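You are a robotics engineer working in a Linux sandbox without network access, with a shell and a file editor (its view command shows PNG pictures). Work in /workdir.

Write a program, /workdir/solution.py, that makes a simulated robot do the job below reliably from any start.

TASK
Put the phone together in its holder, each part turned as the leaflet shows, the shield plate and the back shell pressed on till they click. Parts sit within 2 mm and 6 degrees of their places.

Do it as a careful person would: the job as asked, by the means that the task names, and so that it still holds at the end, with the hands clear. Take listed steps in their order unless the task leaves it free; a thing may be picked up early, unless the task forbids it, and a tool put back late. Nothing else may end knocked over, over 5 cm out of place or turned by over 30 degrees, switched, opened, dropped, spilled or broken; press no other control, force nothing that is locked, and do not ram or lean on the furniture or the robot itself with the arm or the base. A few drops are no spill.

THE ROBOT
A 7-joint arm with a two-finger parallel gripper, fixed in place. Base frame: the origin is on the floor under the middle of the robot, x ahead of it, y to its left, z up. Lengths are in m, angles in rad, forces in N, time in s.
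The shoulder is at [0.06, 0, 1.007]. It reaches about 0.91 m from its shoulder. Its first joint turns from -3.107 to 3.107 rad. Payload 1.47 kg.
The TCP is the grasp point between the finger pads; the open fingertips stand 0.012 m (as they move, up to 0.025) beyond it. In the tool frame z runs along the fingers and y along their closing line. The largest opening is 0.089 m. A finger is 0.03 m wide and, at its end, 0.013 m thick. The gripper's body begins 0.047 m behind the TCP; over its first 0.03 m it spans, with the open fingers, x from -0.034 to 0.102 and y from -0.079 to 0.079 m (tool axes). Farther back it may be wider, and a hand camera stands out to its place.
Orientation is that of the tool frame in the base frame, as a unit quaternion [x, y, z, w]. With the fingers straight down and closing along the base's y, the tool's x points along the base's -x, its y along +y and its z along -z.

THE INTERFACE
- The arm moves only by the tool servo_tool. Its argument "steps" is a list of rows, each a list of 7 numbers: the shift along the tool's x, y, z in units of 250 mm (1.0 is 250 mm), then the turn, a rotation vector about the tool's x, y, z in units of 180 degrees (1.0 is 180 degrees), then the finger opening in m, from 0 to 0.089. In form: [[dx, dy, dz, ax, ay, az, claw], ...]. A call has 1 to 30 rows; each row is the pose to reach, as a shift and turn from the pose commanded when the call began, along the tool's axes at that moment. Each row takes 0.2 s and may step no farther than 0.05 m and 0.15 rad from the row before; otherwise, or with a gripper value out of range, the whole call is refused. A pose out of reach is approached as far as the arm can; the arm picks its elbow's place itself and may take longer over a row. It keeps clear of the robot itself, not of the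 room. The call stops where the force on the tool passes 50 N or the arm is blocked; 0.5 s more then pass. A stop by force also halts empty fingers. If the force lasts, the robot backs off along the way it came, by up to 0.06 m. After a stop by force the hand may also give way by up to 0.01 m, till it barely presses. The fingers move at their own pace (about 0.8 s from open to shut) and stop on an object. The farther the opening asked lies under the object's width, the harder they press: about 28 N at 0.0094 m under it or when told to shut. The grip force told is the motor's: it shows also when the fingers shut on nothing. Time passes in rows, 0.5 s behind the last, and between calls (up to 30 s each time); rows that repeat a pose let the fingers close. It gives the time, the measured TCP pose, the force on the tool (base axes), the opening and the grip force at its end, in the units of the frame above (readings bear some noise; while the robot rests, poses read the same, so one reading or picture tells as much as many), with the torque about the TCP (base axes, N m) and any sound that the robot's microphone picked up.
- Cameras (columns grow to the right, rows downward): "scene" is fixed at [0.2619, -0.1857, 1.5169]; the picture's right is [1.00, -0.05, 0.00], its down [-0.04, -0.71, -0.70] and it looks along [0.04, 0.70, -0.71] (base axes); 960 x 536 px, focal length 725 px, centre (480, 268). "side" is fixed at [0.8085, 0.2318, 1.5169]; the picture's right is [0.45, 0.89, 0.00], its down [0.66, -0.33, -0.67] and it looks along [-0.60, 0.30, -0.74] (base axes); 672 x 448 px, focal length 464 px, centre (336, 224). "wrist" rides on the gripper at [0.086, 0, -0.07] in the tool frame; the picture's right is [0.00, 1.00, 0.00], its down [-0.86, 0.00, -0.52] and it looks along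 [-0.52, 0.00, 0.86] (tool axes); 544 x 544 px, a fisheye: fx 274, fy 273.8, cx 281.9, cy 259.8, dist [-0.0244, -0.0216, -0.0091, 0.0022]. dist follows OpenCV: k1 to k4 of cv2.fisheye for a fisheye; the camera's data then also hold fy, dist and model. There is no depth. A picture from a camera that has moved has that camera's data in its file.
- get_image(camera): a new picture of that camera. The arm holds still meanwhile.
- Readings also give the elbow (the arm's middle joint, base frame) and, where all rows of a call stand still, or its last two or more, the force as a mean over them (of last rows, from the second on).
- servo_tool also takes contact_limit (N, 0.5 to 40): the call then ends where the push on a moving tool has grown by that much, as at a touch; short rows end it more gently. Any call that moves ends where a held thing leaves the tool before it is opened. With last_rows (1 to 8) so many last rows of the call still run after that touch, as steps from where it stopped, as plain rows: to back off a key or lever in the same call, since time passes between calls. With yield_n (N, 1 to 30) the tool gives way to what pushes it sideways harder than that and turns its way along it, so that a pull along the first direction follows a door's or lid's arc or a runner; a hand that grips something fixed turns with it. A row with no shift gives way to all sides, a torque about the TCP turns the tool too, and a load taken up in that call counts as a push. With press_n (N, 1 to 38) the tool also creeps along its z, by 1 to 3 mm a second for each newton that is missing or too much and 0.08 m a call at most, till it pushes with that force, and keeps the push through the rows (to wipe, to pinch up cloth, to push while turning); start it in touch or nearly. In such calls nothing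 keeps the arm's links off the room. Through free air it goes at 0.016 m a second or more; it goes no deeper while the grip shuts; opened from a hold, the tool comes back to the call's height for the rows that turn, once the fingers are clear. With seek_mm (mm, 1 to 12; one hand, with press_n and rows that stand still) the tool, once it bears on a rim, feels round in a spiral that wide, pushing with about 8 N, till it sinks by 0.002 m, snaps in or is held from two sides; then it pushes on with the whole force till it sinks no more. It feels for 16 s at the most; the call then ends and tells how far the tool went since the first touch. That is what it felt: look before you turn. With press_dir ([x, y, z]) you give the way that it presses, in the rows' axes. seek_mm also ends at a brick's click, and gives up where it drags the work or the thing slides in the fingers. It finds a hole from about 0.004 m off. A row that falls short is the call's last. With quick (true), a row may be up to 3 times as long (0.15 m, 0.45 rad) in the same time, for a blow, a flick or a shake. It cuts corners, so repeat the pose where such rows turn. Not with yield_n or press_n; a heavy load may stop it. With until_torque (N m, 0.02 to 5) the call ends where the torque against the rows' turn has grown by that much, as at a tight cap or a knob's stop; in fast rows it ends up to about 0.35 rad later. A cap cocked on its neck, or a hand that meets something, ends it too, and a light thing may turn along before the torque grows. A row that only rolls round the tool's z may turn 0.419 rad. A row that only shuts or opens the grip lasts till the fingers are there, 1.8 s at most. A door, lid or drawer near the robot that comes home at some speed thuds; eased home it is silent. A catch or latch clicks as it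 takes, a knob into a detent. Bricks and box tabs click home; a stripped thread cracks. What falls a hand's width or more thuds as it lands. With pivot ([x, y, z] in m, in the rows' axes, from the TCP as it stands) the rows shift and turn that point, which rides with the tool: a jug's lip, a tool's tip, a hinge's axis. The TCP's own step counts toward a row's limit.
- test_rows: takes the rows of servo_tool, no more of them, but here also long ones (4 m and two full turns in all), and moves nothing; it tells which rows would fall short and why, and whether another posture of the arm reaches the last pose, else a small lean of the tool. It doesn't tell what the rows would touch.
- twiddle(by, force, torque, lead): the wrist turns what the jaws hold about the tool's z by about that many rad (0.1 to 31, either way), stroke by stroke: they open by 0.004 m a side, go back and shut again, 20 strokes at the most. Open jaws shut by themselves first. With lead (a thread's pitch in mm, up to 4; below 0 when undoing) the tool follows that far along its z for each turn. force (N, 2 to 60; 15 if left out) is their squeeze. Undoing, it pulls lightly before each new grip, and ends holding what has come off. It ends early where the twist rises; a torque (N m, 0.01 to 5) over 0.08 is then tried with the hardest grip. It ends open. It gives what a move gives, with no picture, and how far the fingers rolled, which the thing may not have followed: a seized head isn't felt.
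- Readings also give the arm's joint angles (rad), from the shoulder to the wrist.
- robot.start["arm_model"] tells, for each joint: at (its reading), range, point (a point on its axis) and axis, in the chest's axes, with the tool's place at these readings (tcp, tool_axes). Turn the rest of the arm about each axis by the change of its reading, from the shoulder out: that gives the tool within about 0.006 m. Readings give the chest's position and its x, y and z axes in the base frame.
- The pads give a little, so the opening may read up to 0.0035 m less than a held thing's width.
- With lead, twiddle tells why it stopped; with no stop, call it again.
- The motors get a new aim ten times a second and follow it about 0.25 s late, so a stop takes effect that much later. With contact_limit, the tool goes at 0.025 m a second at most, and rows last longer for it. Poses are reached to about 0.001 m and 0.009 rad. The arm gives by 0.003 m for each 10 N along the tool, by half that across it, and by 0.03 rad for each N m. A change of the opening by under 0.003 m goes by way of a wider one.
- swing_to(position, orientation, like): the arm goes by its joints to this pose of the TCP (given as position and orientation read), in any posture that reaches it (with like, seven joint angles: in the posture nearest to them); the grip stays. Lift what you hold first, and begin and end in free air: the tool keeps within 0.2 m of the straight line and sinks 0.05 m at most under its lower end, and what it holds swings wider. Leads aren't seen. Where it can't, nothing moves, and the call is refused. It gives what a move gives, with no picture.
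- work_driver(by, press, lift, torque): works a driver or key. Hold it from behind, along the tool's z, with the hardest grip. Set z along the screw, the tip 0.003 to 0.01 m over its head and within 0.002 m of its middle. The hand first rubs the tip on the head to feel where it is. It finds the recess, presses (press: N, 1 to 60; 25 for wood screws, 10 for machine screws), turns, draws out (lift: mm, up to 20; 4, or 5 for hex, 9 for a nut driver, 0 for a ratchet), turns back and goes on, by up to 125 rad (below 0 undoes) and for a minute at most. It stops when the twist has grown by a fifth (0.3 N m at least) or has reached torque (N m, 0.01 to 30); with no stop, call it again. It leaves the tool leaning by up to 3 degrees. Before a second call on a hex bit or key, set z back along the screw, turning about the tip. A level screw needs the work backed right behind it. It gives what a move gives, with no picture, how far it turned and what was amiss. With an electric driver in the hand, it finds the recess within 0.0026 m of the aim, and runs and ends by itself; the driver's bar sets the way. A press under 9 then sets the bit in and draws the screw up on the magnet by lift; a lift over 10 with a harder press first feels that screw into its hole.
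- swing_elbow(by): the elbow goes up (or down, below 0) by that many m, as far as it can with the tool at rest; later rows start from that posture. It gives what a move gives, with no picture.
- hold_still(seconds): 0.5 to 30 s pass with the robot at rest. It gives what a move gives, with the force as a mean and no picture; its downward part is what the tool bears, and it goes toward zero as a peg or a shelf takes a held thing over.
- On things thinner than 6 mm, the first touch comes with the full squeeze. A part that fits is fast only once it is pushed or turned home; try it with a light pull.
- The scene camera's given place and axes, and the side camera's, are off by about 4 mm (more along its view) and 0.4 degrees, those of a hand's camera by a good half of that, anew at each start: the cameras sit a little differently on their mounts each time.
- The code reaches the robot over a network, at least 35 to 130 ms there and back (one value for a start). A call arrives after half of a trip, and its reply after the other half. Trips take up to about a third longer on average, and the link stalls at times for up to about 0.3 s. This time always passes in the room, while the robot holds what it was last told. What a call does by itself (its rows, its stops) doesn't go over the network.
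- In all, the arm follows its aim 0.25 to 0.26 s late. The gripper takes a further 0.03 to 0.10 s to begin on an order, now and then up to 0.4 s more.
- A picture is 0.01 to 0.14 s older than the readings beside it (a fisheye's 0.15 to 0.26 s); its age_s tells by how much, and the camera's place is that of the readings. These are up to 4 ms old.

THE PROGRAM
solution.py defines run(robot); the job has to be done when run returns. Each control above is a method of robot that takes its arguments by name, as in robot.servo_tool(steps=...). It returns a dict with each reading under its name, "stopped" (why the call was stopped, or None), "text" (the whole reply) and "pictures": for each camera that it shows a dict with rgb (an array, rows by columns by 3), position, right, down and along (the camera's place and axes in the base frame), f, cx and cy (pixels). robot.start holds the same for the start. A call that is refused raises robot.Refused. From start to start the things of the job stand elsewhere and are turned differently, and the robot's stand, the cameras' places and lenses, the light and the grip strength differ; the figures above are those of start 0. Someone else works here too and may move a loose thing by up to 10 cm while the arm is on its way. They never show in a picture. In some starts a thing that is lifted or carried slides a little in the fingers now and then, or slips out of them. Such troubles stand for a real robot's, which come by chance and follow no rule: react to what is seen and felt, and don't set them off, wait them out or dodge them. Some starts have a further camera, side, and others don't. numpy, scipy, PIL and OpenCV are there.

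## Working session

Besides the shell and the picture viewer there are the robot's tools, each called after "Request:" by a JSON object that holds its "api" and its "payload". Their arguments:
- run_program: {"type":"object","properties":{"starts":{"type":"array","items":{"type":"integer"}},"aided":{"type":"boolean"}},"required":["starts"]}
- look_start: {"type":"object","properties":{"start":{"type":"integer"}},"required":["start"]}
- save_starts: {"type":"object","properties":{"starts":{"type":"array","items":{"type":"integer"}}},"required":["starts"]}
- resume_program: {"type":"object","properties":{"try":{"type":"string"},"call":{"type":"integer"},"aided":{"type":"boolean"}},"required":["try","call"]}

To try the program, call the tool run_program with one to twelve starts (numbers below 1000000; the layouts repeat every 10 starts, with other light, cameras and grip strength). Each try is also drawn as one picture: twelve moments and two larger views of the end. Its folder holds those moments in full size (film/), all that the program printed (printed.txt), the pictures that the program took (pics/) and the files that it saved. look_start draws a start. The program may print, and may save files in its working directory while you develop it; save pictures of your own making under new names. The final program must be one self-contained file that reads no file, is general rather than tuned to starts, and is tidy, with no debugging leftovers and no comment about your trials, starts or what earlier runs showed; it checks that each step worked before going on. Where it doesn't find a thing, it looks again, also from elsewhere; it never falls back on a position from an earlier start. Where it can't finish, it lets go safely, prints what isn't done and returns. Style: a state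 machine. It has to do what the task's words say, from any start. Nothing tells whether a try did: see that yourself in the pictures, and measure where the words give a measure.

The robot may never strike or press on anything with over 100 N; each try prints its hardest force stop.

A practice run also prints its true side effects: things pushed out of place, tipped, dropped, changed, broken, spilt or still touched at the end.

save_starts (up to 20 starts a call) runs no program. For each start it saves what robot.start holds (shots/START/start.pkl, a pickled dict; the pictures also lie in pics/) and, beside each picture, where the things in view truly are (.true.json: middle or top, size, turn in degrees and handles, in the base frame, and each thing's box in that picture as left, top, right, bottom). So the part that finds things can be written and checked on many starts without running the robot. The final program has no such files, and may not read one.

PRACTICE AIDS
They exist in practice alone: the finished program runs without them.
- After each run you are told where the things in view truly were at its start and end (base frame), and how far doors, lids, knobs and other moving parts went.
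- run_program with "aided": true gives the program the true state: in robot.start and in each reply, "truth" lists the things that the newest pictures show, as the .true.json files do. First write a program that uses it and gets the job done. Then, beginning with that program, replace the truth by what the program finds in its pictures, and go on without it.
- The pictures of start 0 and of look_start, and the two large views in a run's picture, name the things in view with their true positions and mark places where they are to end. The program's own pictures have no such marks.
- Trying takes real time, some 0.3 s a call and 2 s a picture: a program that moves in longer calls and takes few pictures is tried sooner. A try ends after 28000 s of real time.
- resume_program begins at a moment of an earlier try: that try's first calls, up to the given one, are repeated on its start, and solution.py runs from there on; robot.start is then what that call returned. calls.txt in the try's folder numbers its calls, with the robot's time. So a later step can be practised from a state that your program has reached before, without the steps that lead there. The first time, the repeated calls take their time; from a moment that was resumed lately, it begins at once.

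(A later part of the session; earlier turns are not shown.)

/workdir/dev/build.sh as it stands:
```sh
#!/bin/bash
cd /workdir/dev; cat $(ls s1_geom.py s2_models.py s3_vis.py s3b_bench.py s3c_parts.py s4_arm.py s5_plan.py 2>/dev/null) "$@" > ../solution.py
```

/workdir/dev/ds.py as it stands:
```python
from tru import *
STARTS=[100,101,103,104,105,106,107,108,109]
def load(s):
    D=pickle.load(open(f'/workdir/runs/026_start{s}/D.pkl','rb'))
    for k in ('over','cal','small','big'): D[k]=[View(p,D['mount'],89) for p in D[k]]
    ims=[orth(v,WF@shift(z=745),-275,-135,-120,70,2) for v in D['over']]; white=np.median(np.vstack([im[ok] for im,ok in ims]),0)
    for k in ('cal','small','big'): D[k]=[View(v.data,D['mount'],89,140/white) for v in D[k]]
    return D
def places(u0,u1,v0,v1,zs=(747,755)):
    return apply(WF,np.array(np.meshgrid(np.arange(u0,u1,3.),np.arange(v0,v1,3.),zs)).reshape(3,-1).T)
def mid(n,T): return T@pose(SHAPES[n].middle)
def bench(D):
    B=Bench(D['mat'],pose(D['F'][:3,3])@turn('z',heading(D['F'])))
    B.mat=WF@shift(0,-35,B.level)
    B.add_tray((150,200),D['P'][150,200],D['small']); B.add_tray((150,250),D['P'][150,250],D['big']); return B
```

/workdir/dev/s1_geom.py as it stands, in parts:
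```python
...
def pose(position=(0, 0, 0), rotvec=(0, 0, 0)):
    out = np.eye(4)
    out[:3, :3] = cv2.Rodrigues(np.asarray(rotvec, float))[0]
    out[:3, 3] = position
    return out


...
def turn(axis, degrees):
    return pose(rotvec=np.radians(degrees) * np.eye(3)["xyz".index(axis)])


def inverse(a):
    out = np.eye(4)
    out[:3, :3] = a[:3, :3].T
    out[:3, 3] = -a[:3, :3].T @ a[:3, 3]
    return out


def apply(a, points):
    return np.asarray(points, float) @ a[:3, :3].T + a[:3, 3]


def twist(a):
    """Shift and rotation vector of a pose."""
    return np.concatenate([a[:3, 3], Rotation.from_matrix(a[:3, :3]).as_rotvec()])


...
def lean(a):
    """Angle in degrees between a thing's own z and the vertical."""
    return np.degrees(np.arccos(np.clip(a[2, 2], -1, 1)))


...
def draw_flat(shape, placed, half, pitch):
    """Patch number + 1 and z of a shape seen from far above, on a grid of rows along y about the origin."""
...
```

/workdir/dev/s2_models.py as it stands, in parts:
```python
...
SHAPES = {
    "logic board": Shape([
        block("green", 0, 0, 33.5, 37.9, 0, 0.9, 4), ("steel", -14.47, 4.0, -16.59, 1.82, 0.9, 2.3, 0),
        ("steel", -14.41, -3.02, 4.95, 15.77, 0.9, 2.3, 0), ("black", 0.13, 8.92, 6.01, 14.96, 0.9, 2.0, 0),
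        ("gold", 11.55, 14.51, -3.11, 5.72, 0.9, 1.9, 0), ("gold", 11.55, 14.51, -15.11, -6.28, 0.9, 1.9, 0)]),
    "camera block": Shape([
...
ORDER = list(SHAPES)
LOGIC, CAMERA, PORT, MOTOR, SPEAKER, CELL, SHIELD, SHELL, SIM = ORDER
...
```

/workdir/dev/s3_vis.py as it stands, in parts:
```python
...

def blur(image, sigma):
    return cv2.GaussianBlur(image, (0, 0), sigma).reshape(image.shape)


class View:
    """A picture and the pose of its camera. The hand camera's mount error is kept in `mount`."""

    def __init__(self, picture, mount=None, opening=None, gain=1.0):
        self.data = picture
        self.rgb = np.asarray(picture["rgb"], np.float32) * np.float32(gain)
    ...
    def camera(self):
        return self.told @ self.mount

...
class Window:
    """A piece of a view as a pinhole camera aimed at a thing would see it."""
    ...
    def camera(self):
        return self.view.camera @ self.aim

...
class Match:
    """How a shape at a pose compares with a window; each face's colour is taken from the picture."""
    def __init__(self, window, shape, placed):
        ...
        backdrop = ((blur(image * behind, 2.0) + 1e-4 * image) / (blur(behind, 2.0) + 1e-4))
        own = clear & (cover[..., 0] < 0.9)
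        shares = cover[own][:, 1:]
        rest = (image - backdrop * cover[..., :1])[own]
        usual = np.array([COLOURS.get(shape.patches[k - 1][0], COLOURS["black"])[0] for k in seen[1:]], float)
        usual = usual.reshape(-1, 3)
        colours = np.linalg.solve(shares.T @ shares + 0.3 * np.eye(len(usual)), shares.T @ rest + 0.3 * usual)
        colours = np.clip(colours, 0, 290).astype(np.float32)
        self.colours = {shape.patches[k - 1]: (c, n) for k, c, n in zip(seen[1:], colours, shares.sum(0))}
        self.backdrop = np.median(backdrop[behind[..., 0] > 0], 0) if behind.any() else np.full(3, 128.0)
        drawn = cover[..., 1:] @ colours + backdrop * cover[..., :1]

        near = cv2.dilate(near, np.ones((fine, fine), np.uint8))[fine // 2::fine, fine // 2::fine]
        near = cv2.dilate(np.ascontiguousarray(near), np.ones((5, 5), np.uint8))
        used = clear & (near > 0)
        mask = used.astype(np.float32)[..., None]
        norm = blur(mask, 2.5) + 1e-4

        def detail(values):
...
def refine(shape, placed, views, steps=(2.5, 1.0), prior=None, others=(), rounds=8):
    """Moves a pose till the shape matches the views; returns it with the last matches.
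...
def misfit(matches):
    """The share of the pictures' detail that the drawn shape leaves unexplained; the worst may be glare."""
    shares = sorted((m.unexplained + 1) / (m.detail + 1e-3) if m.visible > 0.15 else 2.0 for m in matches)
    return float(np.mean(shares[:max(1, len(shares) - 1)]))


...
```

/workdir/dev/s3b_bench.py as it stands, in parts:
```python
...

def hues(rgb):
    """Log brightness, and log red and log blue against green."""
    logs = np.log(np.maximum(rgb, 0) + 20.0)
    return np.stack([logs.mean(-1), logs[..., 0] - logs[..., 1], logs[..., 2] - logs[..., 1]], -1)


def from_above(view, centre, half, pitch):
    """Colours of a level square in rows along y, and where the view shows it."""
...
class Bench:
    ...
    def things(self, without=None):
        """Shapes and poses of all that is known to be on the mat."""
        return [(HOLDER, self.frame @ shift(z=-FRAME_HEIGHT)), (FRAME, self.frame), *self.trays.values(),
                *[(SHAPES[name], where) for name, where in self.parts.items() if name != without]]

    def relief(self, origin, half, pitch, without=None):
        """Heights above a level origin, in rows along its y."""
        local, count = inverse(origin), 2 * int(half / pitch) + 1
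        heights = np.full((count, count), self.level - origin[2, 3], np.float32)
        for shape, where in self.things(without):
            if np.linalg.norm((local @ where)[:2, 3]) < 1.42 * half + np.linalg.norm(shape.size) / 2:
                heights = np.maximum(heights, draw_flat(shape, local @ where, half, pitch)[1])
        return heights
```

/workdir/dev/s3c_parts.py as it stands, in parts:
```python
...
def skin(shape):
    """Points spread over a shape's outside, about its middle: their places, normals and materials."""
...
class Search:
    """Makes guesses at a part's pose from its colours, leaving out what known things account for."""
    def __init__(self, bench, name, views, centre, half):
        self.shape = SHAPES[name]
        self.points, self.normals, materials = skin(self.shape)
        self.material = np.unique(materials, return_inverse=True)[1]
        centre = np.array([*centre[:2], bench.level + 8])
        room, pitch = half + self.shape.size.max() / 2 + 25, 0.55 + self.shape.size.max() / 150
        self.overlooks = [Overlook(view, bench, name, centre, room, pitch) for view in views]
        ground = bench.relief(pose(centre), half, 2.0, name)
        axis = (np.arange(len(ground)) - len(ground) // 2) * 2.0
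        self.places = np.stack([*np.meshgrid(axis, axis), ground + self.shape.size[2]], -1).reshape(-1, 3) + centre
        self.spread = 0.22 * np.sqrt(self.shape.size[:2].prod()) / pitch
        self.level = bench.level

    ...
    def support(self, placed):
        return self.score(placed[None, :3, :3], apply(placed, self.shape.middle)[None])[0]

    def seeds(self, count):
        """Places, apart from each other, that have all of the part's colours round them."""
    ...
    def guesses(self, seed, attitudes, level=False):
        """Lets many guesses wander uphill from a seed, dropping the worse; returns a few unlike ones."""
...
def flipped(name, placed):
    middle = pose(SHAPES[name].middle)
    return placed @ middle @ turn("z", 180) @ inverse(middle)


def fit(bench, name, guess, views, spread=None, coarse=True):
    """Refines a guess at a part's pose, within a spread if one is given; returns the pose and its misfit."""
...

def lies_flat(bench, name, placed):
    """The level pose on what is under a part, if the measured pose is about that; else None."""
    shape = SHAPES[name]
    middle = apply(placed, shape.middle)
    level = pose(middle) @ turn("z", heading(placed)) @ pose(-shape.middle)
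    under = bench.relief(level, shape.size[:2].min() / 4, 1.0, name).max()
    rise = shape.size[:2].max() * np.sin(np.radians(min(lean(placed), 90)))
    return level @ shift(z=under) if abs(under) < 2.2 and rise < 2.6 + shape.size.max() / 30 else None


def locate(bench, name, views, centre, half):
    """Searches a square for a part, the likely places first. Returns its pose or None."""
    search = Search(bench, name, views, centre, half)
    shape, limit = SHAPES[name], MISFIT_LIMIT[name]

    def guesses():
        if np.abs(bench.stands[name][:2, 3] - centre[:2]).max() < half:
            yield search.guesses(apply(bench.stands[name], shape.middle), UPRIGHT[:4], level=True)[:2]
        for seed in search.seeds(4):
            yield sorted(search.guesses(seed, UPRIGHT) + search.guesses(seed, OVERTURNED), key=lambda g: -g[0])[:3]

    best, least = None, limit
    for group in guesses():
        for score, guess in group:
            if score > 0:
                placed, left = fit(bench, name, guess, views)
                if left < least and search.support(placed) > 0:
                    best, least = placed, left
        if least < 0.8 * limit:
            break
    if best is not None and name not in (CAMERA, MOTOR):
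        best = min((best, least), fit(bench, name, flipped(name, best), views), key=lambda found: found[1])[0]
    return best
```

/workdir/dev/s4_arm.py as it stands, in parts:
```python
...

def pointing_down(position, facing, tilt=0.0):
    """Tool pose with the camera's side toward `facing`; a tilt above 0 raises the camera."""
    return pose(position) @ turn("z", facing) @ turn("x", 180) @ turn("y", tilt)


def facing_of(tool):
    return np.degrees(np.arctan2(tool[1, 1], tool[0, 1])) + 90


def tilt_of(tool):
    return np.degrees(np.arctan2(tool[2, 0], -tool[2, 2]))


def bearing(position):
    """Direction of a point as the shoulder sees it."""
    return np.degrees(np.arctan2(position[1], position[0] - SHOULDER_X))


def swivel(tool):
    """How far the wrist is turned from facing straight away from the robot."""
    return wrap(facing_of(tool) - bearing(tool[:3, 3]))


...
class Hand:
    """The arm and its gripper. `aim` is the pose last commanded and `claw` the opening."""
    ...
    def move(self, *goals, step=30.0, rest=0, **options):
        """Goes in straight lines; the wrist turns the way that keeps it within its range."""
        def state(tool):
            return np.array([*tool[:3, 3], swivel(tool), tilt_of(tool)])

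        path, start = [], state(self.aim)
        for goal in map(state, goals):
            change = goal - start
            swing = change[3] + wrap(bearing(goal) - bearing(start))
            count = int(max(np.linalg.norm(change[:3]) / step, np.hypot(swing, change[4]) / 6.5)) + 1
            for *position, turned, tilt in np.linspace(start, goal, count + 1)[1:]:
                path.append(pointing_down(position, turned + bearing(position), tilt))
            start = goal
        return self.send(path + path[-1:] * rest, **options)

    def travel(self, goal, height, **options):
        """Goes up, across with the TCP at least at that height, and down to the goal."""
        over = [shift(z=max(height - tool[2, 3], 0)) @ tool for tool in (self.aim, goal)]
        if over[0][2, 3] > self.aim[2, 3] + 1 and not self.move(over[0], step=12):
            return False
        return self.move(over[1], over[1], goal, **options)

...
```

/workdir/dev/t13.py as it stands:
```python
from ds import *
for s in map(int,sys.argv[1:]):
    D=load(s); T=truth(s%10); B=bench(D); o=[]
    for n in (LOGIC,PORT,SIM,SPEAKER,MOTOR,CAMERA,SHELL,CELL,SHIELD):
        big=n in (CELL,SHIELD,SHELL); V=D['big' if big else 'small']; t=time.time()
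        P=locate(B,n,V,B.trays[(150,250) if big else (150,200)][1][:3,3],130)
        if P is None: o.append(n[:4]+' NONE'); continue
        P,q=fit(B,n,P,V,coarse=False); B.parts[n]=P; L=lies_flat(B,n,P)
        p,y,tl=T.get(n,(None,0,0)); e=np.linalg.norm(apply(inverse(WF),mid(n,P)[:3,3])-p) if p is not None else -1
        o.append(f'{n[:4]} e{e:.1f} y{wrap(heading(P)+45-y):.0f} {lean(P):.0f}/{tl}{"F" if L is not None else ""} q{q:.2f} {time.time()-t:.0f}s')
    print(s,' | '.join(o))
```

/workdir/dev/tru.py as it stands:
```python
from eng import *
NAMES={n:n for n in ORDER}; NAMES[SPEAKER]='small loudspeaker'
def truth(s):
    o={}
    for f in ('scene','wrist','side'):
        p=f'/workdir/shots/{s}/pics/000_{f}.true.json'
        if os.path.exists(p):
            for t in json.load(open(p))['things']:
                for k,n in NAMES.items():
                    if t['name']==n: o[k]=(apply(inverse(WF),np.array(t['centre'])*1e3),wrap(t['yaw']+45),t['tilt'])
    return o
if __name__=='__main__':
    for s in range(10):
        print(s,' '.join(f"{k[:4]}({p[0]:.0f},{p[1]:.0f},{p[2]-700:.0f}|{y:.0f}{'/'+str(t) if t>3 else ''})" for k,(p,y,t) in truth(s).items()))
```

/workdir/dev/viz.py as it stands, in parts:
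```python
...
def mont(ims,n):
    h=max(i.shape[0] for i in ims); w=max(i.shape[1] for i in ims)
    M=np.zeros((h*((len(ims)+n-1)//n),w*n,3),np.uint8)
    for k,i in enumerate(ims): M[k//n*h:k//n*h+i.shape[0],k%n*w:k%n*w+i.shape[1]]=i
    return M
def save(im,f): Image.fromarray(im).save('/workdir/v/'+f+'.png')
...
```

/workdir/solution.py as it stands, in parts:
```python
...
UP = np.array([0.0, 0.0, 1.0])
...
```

```bash
cd /workdir/dev; export OMP_NUM_THREADS=1 OPENBLAS_NUM_THREADS=1; python3 - <<'E'
p='s3c_parts.py'; s=open(p).read()
s=s.replace('''def lies_flat(''','''def rests(bench, name, placed):
    """Whether a part at this pose bears on something known, neither sunk in it nor in the air."""
    shape = SHAPES[name]
    points = apply(placed, skin(shape)[0] + shape.middle)
    ground = Relief(bench, apply(placed, shape.middle), shape.size.max() / 2 + 12, name)
    return np.percentile(points[:, 2] - ground.at(points, -2), 3) > -2 and (points[:, 2] - ground.at(points, 2)).min() < 2.5


def lies_flat(''')
s=s.replace('''    under = bench.relief(level, shape.size[:2].min() / 4, 1.0, name).max()
''','''    under = Relief(bench, middle, shape.size[:2].min() / 4, name).heights.max() - level[2, 3]
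''')
s=s.replace('''                if left < least and search.support(placed) > 0:
                    best, least = placed, left
        if least < 0.8 * limit:
            break
    if best is not None and name not in (CAMERA, MOTOR):
        best = min((best, least), fit(bench, name, flipped(name, best), views), key=lambda found: found[1])[0]
    return best
''','''                if left < limit and search.support(placed) > 0 and rests(bench, name, placed):
                    found.append((left + 0.3 * limit * (lean(placed) > 100), left, placed))
        if any(left < 0.8 * limit and lean(placed) < 100 for _, left, placed in found):
            break
    if not found:
        return None
    _, left, placed = min(found, key=lambda entry: entry[0])
    other, other_left = fit(bench, name, flipped(name, placed), views)
    return other if other_left < 0.95 * left and rests(bench, name, other) else placed
''')
s=s.replace("    best, least = None, limit\n","    found = []\n")
s=s.replace('''        ground = bench.relief(pose(centre), half, 2.0, name)
        axis = (np.arange(len(ground)) - len(ground) // 2) * 2.0
        self.places = np.stack([*np.meshgrid(axis, axis), ground + self.shape.size[2]], -1).reshape(-1, 3) + centre
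''','''        self.places = Relief(bench, centre, half, name, 2.0).points.reshape(-1, 3) + self.shape.size[2] * UP
''')
open(p,'w').write(s)
p='s3b_bench.py'; s=open(p).read()
i=s.index('    def relief(')
s=s[:i].rstrip()+'''


class Relief:
    """The heights of all that is known on the bench, in a square about a centre."""

    def __init__(self, bench, centre, half, without=None, pitch=0.5):
        self.centre, self.pitch, self.count = np.array([*centre[:2], 0.0]), pitch, int(half / pitch)
        self.heights = np.full((2 * self.count + 1,) * 2, bench.level, np.float32)
        for shape, where in bench.things(without):
            local = pose(-self.centre - bench.level * UP) @ where
            if np.linalg.norm(local[:2, 3]) < 1.42 * half + np.linalg.norm(shape.size) / 2:
                self.heights = np.maximum(self.heights, draw_flat(shape, local, half, pitch)[1] + bench.level)
        self.grown = {0: self.heights}

    @property
    def points(self):
        axis = np.arange(-self.count, self.count + 1) * self.pitch
        return np.stack([*np.meshgrid(axis, axis), self.heights], -1) + self.centre

    def at(self, points, margin=0):
        """The greatest height within a margin of each point; the least, if the margin is below 0."""
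        if margin not in self.grown:
            round_about = cv2.getStructuringElement(cv2.MORPH_ELLIPSE, (2 * round(abs(margin) / self.pitch) + 1,) * 2)
            self.grown[margin] = (cv2.dilate if margin > 0 else cv2.erode)(self.heights, round_about)
        cells = np.clip((points - self.centre)[..., :2] / self.pitch + self.count + 0.5, 0, 2 * self.count).astype(int)
        return self.grown[margin][cells[..., 1], cells[..., 0]]


'''
open(p,'w').write(s)
E
(python3 t13.py 100 101 103 104 105 > /tmp/a.txt &  python3 t13.py 106 107 108 109 > /tmp/b.txt; wait); cat /tmp/a.txt /tmp/b.txt | sed -E 's/ y[-0-9]+//g; s/ [0-9]+s//g'
```

```text
100 logi e0.5 25/25 q0.26 | port e0.4 0/0F q0.44 | sim  e0.6 1/2F q0.26 | loud e0.7 36/36 q0.17 | coin e0.6 7/0F q0.37 | came e0.4 92/90 q0.31 | back e0.9 2/0F q0.44 | pouc e0.5 0/0F q0.46 | shie e0.9 0/0F q0.38
101 logi e0.5 0/0F q0.21 | port e0.7 0/0F q0.38 | sim  e1.1 38/39 q0.20 | loud e0.4 1/0F q0.14 | coin e1.0 12/0F q0.33 | came e1.1 2/0F q0.20 | back e0.8 1/0F q0.43 | pouc e0.6 0/0F q0.42 | shie e1.1 1/0F q0.28
103 logi e0.6 20/21 q0.22 | port e0.7 0/0F q0.39 | sim  e0.9 1/0F q0.20 | loud e0.6 35/34 q0.16 | coin e0.7 5/0F q0.31 | came e1.1 3/0F q0.17 | back e1.5 3/0F q0.42 | pouc e1.0 1/0F q0.38 | shie e1.2 1/0F q0.31
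104 logi e0.8 0/0F q0.18 | port e1.3 1/0F q0.34 | sim  e0.7 1/2F q0.22 | loud e0.8 30/30 q0.16 | coin e0.8 68/69 q0.31 | came e104.9 42/0 q0.30 | back e1.7 2/0F q0.38 | pouc e1.1 0/0F q0.38 | shie e1.4 0/0F q0.27
105 logi e0.8 28/28 q0.23 | port e0.3 0/0F q0.41 | sim  e0.8 1/0F q0.20 | loud e0.4 32/31 q0.12 | coin e-1.0 12/0F q0.37 | came e1.2 2/0F q0.20 | back e1.0 2/0F q0.46 | pouc e0.5 0/0F q0.44 | shie e1.0 1/0F q0.37
106 logi e0.2 1/0F q0.18 | port e0.5 0/0F q0.35 | sim  e0.9 2/2F q0.20 | loud e1.2 27/28 q0.13 | coin e0.3 9/0F q0.23 | came e1.2 1/0F q0.20 | back e1.5 2/0F q0.40 | pouc e0.7 0/0F q0.41 | shie e1.1 1/0F q0.32
107 logi e0.5 1/0F q0.20 | port e0.8 1/0F q0.39 | sim  e0.6 2/2F q0.19 | loud e0.5 1/0F q0.13 | coin e0.5 5/0F q0.42 | came e0.8 2/0F q0.18 | back e1.7 2/0F q0.42 | pouc e0.9 0/0F q0.42 | shie e1.1 1/0F q0.32
108 logi e0.4 0/0F q0.24 | port e0.6 0/0F q0.39 | sim  e0.8 1/2F q0.24 | loud e0.6 0/0F q0.18 | coin e-1.0 11/0F q0.35 | came e1.1 5/0F q0.21 | back e0.7 1/0F q0.39 | pouc e0.7 0/0F q0.44 | shie e1.2 0/0F q0.35
109 logi e0.3 17/16 q0.21 | port e0.6 1/0F q0.41 | sim  e0.4 1/2F q0.16 | loud e0.3 1/0F q0.17 | coin e0.7 12/0F q0.37 | came e0.4 2/0F q0.16 | back e1.0 1/0F q0.42 | pouc e0.5 1/0F q0.44 | shie e0.5 0/0F q0.30
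```

```bash
cd /workdir/dev; export OMP_NUM_THREADS=1 OPENBLAS_NUM_THREADS=1; cat > t14.py <<'E'
from ds import *
D=load(104); B=bench(D); V=D['small']; c=B.trays[150,200][1][:3,3]
for n in (LOGIC,PORT,SIM,SPEAKER,MOTOR): B.parts[n]=locate(B,n,V,c,130)
n=CAMERA; S=Search(B,n,V,c,130); P=locate(B,n,V,c,130); print(wp(mid(n,P)),S.support(P))
for sd in S.seeds(4):
    print('seed',wp(pose(sd)))
    for sc,g in sorted(S.guesses(sd,UPRIGHT)+S.guesses(sd,OVERTURNED),key=lambda g:-g[0])[:3]:
        Q,q=fit(B,n,g,V); _,ms=refine(SHAPES[n],Q,V,(1,),rounds=1); print('  ',round(sc,2),wp(mid(n,Q)),round(q,2),round(S.support(Q),2),rests(B,n,Q),[round(m.detail) for m in ms])
ims=[]
for v in V:
    w=Window(v,SHAPES[n],P,8,.5); m=Match(w,SHAPES[n],P); ims+= [u8(w.rgb),u8(m.drawn)]
save(mont(ims,4),'a')
E
python3 t14.py
```

```text
(-223.1,140.1,48.7|13/42) 0.45380190994830766
seed (-213.5,133.6,47.2|45/0)
   0.69 (-209.6,138.3,44.4|180/123) 0.23 0.69 False [6057, 0, 7079, 7233]
   0.66 (-217.2,138.3,44.1|3/124) 0.23 0.68 False [5867, 0, 6780, 6991]
   0.58 (-223.1,140.1,48.7|13/42) 0.28 0.45 True [7783, 0, 8798, 9618]
seed (-202.2,37.4,49.7|45/0)
   0.95 (-202.4,37.4,47.2|-11/2) 0.15 0.95 True [8644, 21083, 16539, 10146]
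   0.95 (-202.4,37.4,47.2|169/2) 0.15 0.95 True [8651, 21088, 16544, 10150]
   0.51 (-202.4,37.4,47.1|-11/1) 0.15 0.95 True [8657, 21092, 16543, 10150]
seed (-192.3,135.0,47.2|45/0)
   0.67 (-192.9,139.0,44.4|2/120) 0.27 0.63 False [6198, 0, 7562, 7170]
   0.66 (-192.6,139.0,44.4|-179/120) 0.24 0.63 False [6240, 0, 7549, 7183]
   0.5 (-204.7,141.1,45.5|0/7) 0.25 0.39 True [6960, 0, 8256, 7784]
seed (-172.5,-97.0,49.7|45/0)
   0.12 (-170.3,-99.5,45.6|103/38) 0.73 0.04 False [2730, 3440, 5117, 3420]
   0.12 (-170.7,-99.4,46.3|-78/37) 0.74 0.05 False [2673, 3468, 4997, 3411]
   0.09 (-171.6,-99.3,46.9|-79/39) 0.73 0.07 False [2485, 3247, 4533, 3373]
```

View /workdir/v/a.png

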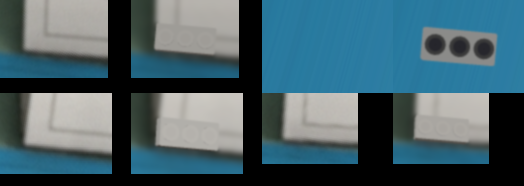

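```bash
cd /workdir/dev; export OMP_NUM_THREADS=1 OPENBLAS_NUM_THREADS=1; python3 - <<'E'
p='s3_vis.py'; s=open(p).read()
s=s.replace('''        self.colours = {shape.patches[k - 1]: (c, n) for k, c, n in zip(seen[1:], colours, shares.sum(0))}
        self.backdrop = np.median(backdrop[behind[..., 0] > 0], 0) if behind.any() else np.full(3, 128.0)
''','''        area = shares.sum(0) * [shape.patches[k - 1][1] == "top" for k in seen[1:]] + 1e-6
        found, wanted = (hues(c) - np.average(hues(c), 0, area) for c in (colours, usual))
        self.pattern = (area @ (found * wanted).sum(1) + 0.3) / (area @ (wanted ** 2).sum(1) + 0.3)
''')
s=s.replace('''def blur(image, sigma):
    return cv2.GaussianBlur(image, (0, 0), sigma).reshape(image.shape)
''','''def blur(image, sigma):
    return cv2.GaussianBlur(image, (0, 0), sigma).reshape(image.shape)


def hues(rgb):
    """Log brightness, and log red and log blue against green."""
    logs = np.log(np.maximum(rgb, 0) + 20.0)
    return np.stack([logs.mean(-1), logs[..., 0] - logs[..., 1], logs[..., 2] - logs[..., 1]], -1)
''')
open(p,'w').write(s)
p='s3b_bench.py'; s=open(p).read()
s=s.replace('''def hues(rgb):
    """Log brightness, and log red and log blue against green."""
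    logs = np.log(np.maximum(rgb, 0) + 20.0)
    return np.stack([logs.mean(-1), logs[..., 0] - logs[..., 1], logs[..., 2] - logs[..., 1]], -1)


''','')
open(p,'w').write(s)
p='s3c_parts.py'; s=open(p).read()
s=s.replace("        if any(left < 0.8 * limit and lean(placed) < 100 for _, left, placed in found):","        if any(left < 0.8 * limit and lies_flat(bench, name, placed) is not None for _, left, placed in found):")
open(p,'w').write(s)
E
cat > t15.py <<'E'
from ds import *
R={n:[] for n in ORDER}; PP={}
for s in map(int,sys.argv[2:]):
    D=load(s); B=bench(D)
    for n in (LOGIC,PORT,SIM,SPEAKER,MOTOR,CAMERA,SHELL,CELL,SHIELD):
        big=n in (CELL,SHIELD,SHELL); V=D['big' if big else 'small']
        P=locate(B,n,V,B.trays[(150,250) if big else (150,200)][1][:3,3],130); B.parts[n]=P
        _,ms=refine(SHAPES[n],P,V,(1,),rounds=1); R[n].append([m.pattern for m in ms])
    pickle.dump(B.parts,open(f'/workdir/runs/026_start{s}/parts.pkl','wb'))
for n in ORDER: print(n[:4],' | '.join(' '.join(f'{x:.1f}' for x in r) for r in R[n]))
E
(python3 t15.py a 100 101 103 104 105 > /tmp/a.txt &  python3 t15.py b 106 107 108 109 > /tmp/b.txt; wait); cat /tmp/a.txt /tmp/b.txt
```

```text
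logi 1.3 1.2 1.3 1.2 | 1.1 1.2 1.2 1.0 | 1.0 1.0 1.2 1.2 | 1.0 1.1 1.1 0.9 | 1.3 1.1 1.2 1.2
came 0.5 1.0 0.8 1.1 | 1.2 1.3 1.2 1.1 | 1.1 1.2 1.1 1.1 | 1.0 1.2 1.1 1.0 | 1.5 1.4 1.5 1.5
port 1.0 1.0 1.1 1.0 | 1.0 0.9 1.0 1.0 | 0.9 0.9 1.0 0.9 | 0.9 0.9 1.0 0.9 | 1.0 1.0 1.1 1.0
coin 1.3 1.8 2.2 2.1 | 1.1 1.5 1.7 1.9 | 1.0 1.4 1.5 1.1 | 1.3 1.4 1.3 1.1 | 1.2 1.5 1.9 2.0
loud 1.0 1.0 1.0 0.9 | 0.8 0.8 0.5 0.8 | 0.9 1.0 0.9 1.0 | 1.0 1.0 0.9 0.9 | 1.1 1.1 1.0 1.0
pouc 0.9 1.0 1.1 | 0.9 1.0 1.1 | 0.9 0.9 1.1 | 0.9 1.0 1.1 | 0.9 1.1 1.1
shie 1.2 1.0 0.8 | 1.0 0.9 0.8 | 1.2 0.9 0.8 | 1.0 0.9 0.8 | 1.2 0.9 0.8
back 1.3 1.3 1.4 | 1.2 1.2 1.3 | 1.1 1.1 1.2 | 1.1 1.1 1.2 | 1.3 1.3 1.4
sim  1.1 1.0 1.0 1.0 | 1.0 1.0 0.9 1.0 | 1.0 0.9 0.9 0.9 | 1.0 1.0 0.9 1.1 | 1.1 1.1 0.9 0.9
logi 1.0 1.1 1.2 0.9 | 1.1 1.1 1.2 1.0 | 1.1 1.2 1.2 1.1 | 1.1 0.7 1.2 1.2
came 1.1 1.2 1.2 0.9 | 1.2 1.3 1.2 1.2 | 1.3 1.3 1.4 1.3 | 1.3 1.1 1.4 1.3
port 0.9 0.9 1.0 0.9 | 0.9 0.9 1.0 1.0 | 1.0 1.0 1.1 1.0 | 0.9 1.0 1.0 1.0
coin 0.7 0.8 1.0 1.0 | 1.1 1.1 1.4 1.3 | 1.2 1.4 1.5 1.4 | 1.2 1.3 2.0 2.1
loud 1.0 1.0 0.9 1.0 | 0.8 0.8 0.6 0.8 | 0.8 0.8 0.5 0.8 | 0.8 0.8 0.5 0.8
pouc 0.9 1.0 1.1 | 0.9 1.0 1.1 | 0.8 1.0 1.1 | 0.8 1.0 1.0
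shie 1.1 1.0 0.9 | 1.2 0.9 0.8 | 1.1 1.0 0.9 | 1.0 0.9 0.8
back 1.1 1.1 1.2 | 1.2 1.2 1.3 | 1.3 1.2 1.3 | 1.2 1.2 1.3
sim  1.0 1.0 0.9 1.1 | 1.1 1.0 1.0 1.1 | 1.1 1.0 0.9 1.0 | 1.1 1.1 1.0 1.1
```

```bash
cd /workdir/dev; python3 - <<'E'
p='s3_vis.py'; s=open(p).read()
s=s.replace('''    shares = sorted((m.unexplained + 1) / (m.detail + 1e-3) if m.visible > 0.15 else 2.0 for m in matches)
''','''    shares = sorted((m.unexplained + 1) / (m.detail + 1e-3) + max(0.0, 0.5 - m.pattern) + (m.visible < 0.15)
                    for m in matches)
''')
open(p,'w').write(s)
p='s4_arm.py'; s=open(p).read()
s=s.replace('''def pointing_down(position, facing, tilt=0.0):
    """Tool pose with the camera's side toward `facing`; a tilt above 0 raises the camera."""
    return pose(position) @ turn("z", facing) @ turn("x", 180) @ turn("y", tilt)
''','''def pointing_down(position, facing, tilt=0.0, roll=0.0):
    """Tool pose with the camera's side toward `facing`; a tilt above 0 raises the camera, a roll one finger."""
    return pose(position) @ turn("z", facing) @ turn("x", 180 + roll) @ turn("y", tilt)
''')
s=s.replace('''def bearing(position):''','''def roll_of(tool):
    return -np.degrees(np.arcsin(np.clip(tool[2, 1], -1, 1)))


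def bearing(position):''')
s=s.replace("return np.array([*tool[:3, 3], swivel(tool), tilt_of(tool)])","return np.array([*tool[:3, 3], swivel(tool), tilt_of(tool), roll_of(tool)])")
s=s.replace("np.hypot(swing, change[4]) / 6.5)) + 1","np.linalg.norm([swing, *change[4:]]) / 6.0)) + 1")
s=s.replace('''            for *position, turned, tilt in np.linspace(start, goal, count + 1)[1:]:
                path.append(pointing_down(position, turned + bearing(position), tilt))''','''            for *position, turned, tilt, roll in np.linspace(start, goal, count + 1)[1:]:
                path.append(pointing_down(position, turned + bearing(position), tilt, roll))''')
open(p,'w').write(s)
E
cat > ex19.py <<'E'
WF=pose((283,467,0))@turn('z',-45)
def run(robot):
    h=Hand(robot); T=pointing_down([1,2,3],20,30,15); print(facing_of(T),tilt_of(T),roll_of(T)); shown=0
    for u,v in ((-205,-25),(0,0),(205,-30)):
        c=apply(WF,[u,v,770]); print('at',u,v)
        for sw in range(-160,161,40):
            h.travel(pointing_down(c+[0,0,100],bearing(c)+sw),1000 if h.pose[2,3]>950 else 860); o=''
            for tilt,roll in ((-35,0),(-20,0),(30,0),(45,0),(60,0),(70,0),(0,20),(0,-20),(30,20),(30,-20)):
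                G=pointing_down(c,bearing(c)+sw,tilt,roll)
                r=robot.test_rows(steps=[[*map(float,twist(inverse(h.aim)@G)/np.repeat([250,np.pi],3)),0.089]])
                if shown==0: print({k:v for k,v in r.items() if k!='pictures'}); shown=1; first=r['text']
                ok=r['text']==first
                if not ok and shown<3: print({k:v for k,v in r.items() if k!='pictures'}); shown+=1
                o+='.' if ok else 'X'
            print(sw,o,end=' | ')
        print()
E
./build.sh ex19.py
```

```text
(no output)
```

Request:
{"api": "run_program", "payload": {"starts": [2]}}

```text
start 2: the program ran to its end; ended at 112 s after 303 calls; force stops 0; side effects: none; picture: runs/027_start2/film.png
truly, at the start (base frame, m): logic board middle [0.134, 0.672, 0.755], turned -45.0 degrees; camera block middle [0.131, 0.603, 0.748], turned -73.0 degrees; port board middle [0.082, 0.62, 0.755], turned -45.0 degrees; coin motor middle [0.094, 0.578, 0.747], turned -44.0 degrees; small loudspeaker middle [0.143, 0.56, 0.755], turned -45.0 degrees; pouch cell middle [0.346, 0.234, 0.756], turned -48.0 degrees; sim carrier middle [0.057, 0.545, 0.746], turned -47.0 degrees; shield plate middle [0.403, 0.307, 0.755], turned -53.0 degrees; back shell middle [0.473, 0.359, 0.756], turned -45.0 degrees; empty phone frame middle [0.283, 0.467, 0.772], turned -45.0 degrees
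truly, at the end (base frame, m): logic board middle [0.134, 0.672, 0.755], turned -45.0 degrees; camera block middle [0.131, 0.603, 0.748], turned -73.0 degrees; port board middle [0.082, 0.62, 0.755], turned -45.0 degrees; coin motor middle [0.094, 0.578, 0.747], turned -44.0 degrees; small loudspeaker middle [0.143, 0.56, 0.755], turned -45.0 degrees; pouch cell middle [0.346, 0.234, 0.756], turned -48.0 degrees; sim carrier middle [0.057, 0.545, 0.746], turned -47.0 degrees; shield plate middle [0.403, 0.307, 0.755], turned -53.0 degrees; back shell middle [0.473, 0.359, 0.756], turned -45.0 degrees; empty phone frame middle [0.283, 0.467, 0.772], turned -45.0 degrees; leaflet middle [0.396, 0.708, 0.873], turned -47.0 degrees; swollen battery middle [0.739, 0.06, 0.745], turned -37.0 degrees; sticky notes middle [0.756, 0.516, 0.745], turned -28.0 degrees; yellow scrap tray middle [0.806, 0.156, 0.757], turned -45.0 degrees
20.0 29.999999999999996 15.000000000000002
at -205 -25
{'stopped': None, 'text': 'every row is in reach', 'every row is in reach': ''}
{'stopped': None, 'text': 'would fall short: row 1 (row 1: the arm is stretched; short by 0.034 m and 0.279 rad; no clear posture reaches the last pose from here; it does with the tool turned by [0.506, 0.122, 0.0] rad about the base axes)', 'would fall short': 'row 1 (row 1: the arm is stretched; short by 0.034 m and 0.279 rad; no clear posture reaches the last pose from here; it does with the tool turned by [0.506, 0.122, 0.0] rad about the base axes)'}
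{'stopped': None, 'text': 'would fall short: row 1 (row 1: the arm is stretched; short by 0.05 m and 0.541 rad; no clear posture reaches the last pose from here)', 'would fall short': 'row 1 (row 1: the arm is stretched; short by 0.05 m and 0.541 rad; no clear posture reaches the last pose from here)'}
-160 ...XXX...X | -120 ....XX...X | -80 .......... | -40 .......... | 0 X......... | 40 .......... | 80 .......... | 120 ....XX..X. | 160 ...XXX..X. | 
at 0 0
-160 ....XX.... | -120 .......... | -80 .......... | -40 .......... | 0 .......... | 40 .......... | 80 .......... | 120 .......... | 160 ....XX.... | 
at 205 -30
-160 .....X.... | -120 .......... | -80 .......... | -40 .......... | 0 .......... | 40 .......... | 80 .......... | 120 .......... | 160 .....X.... |
```

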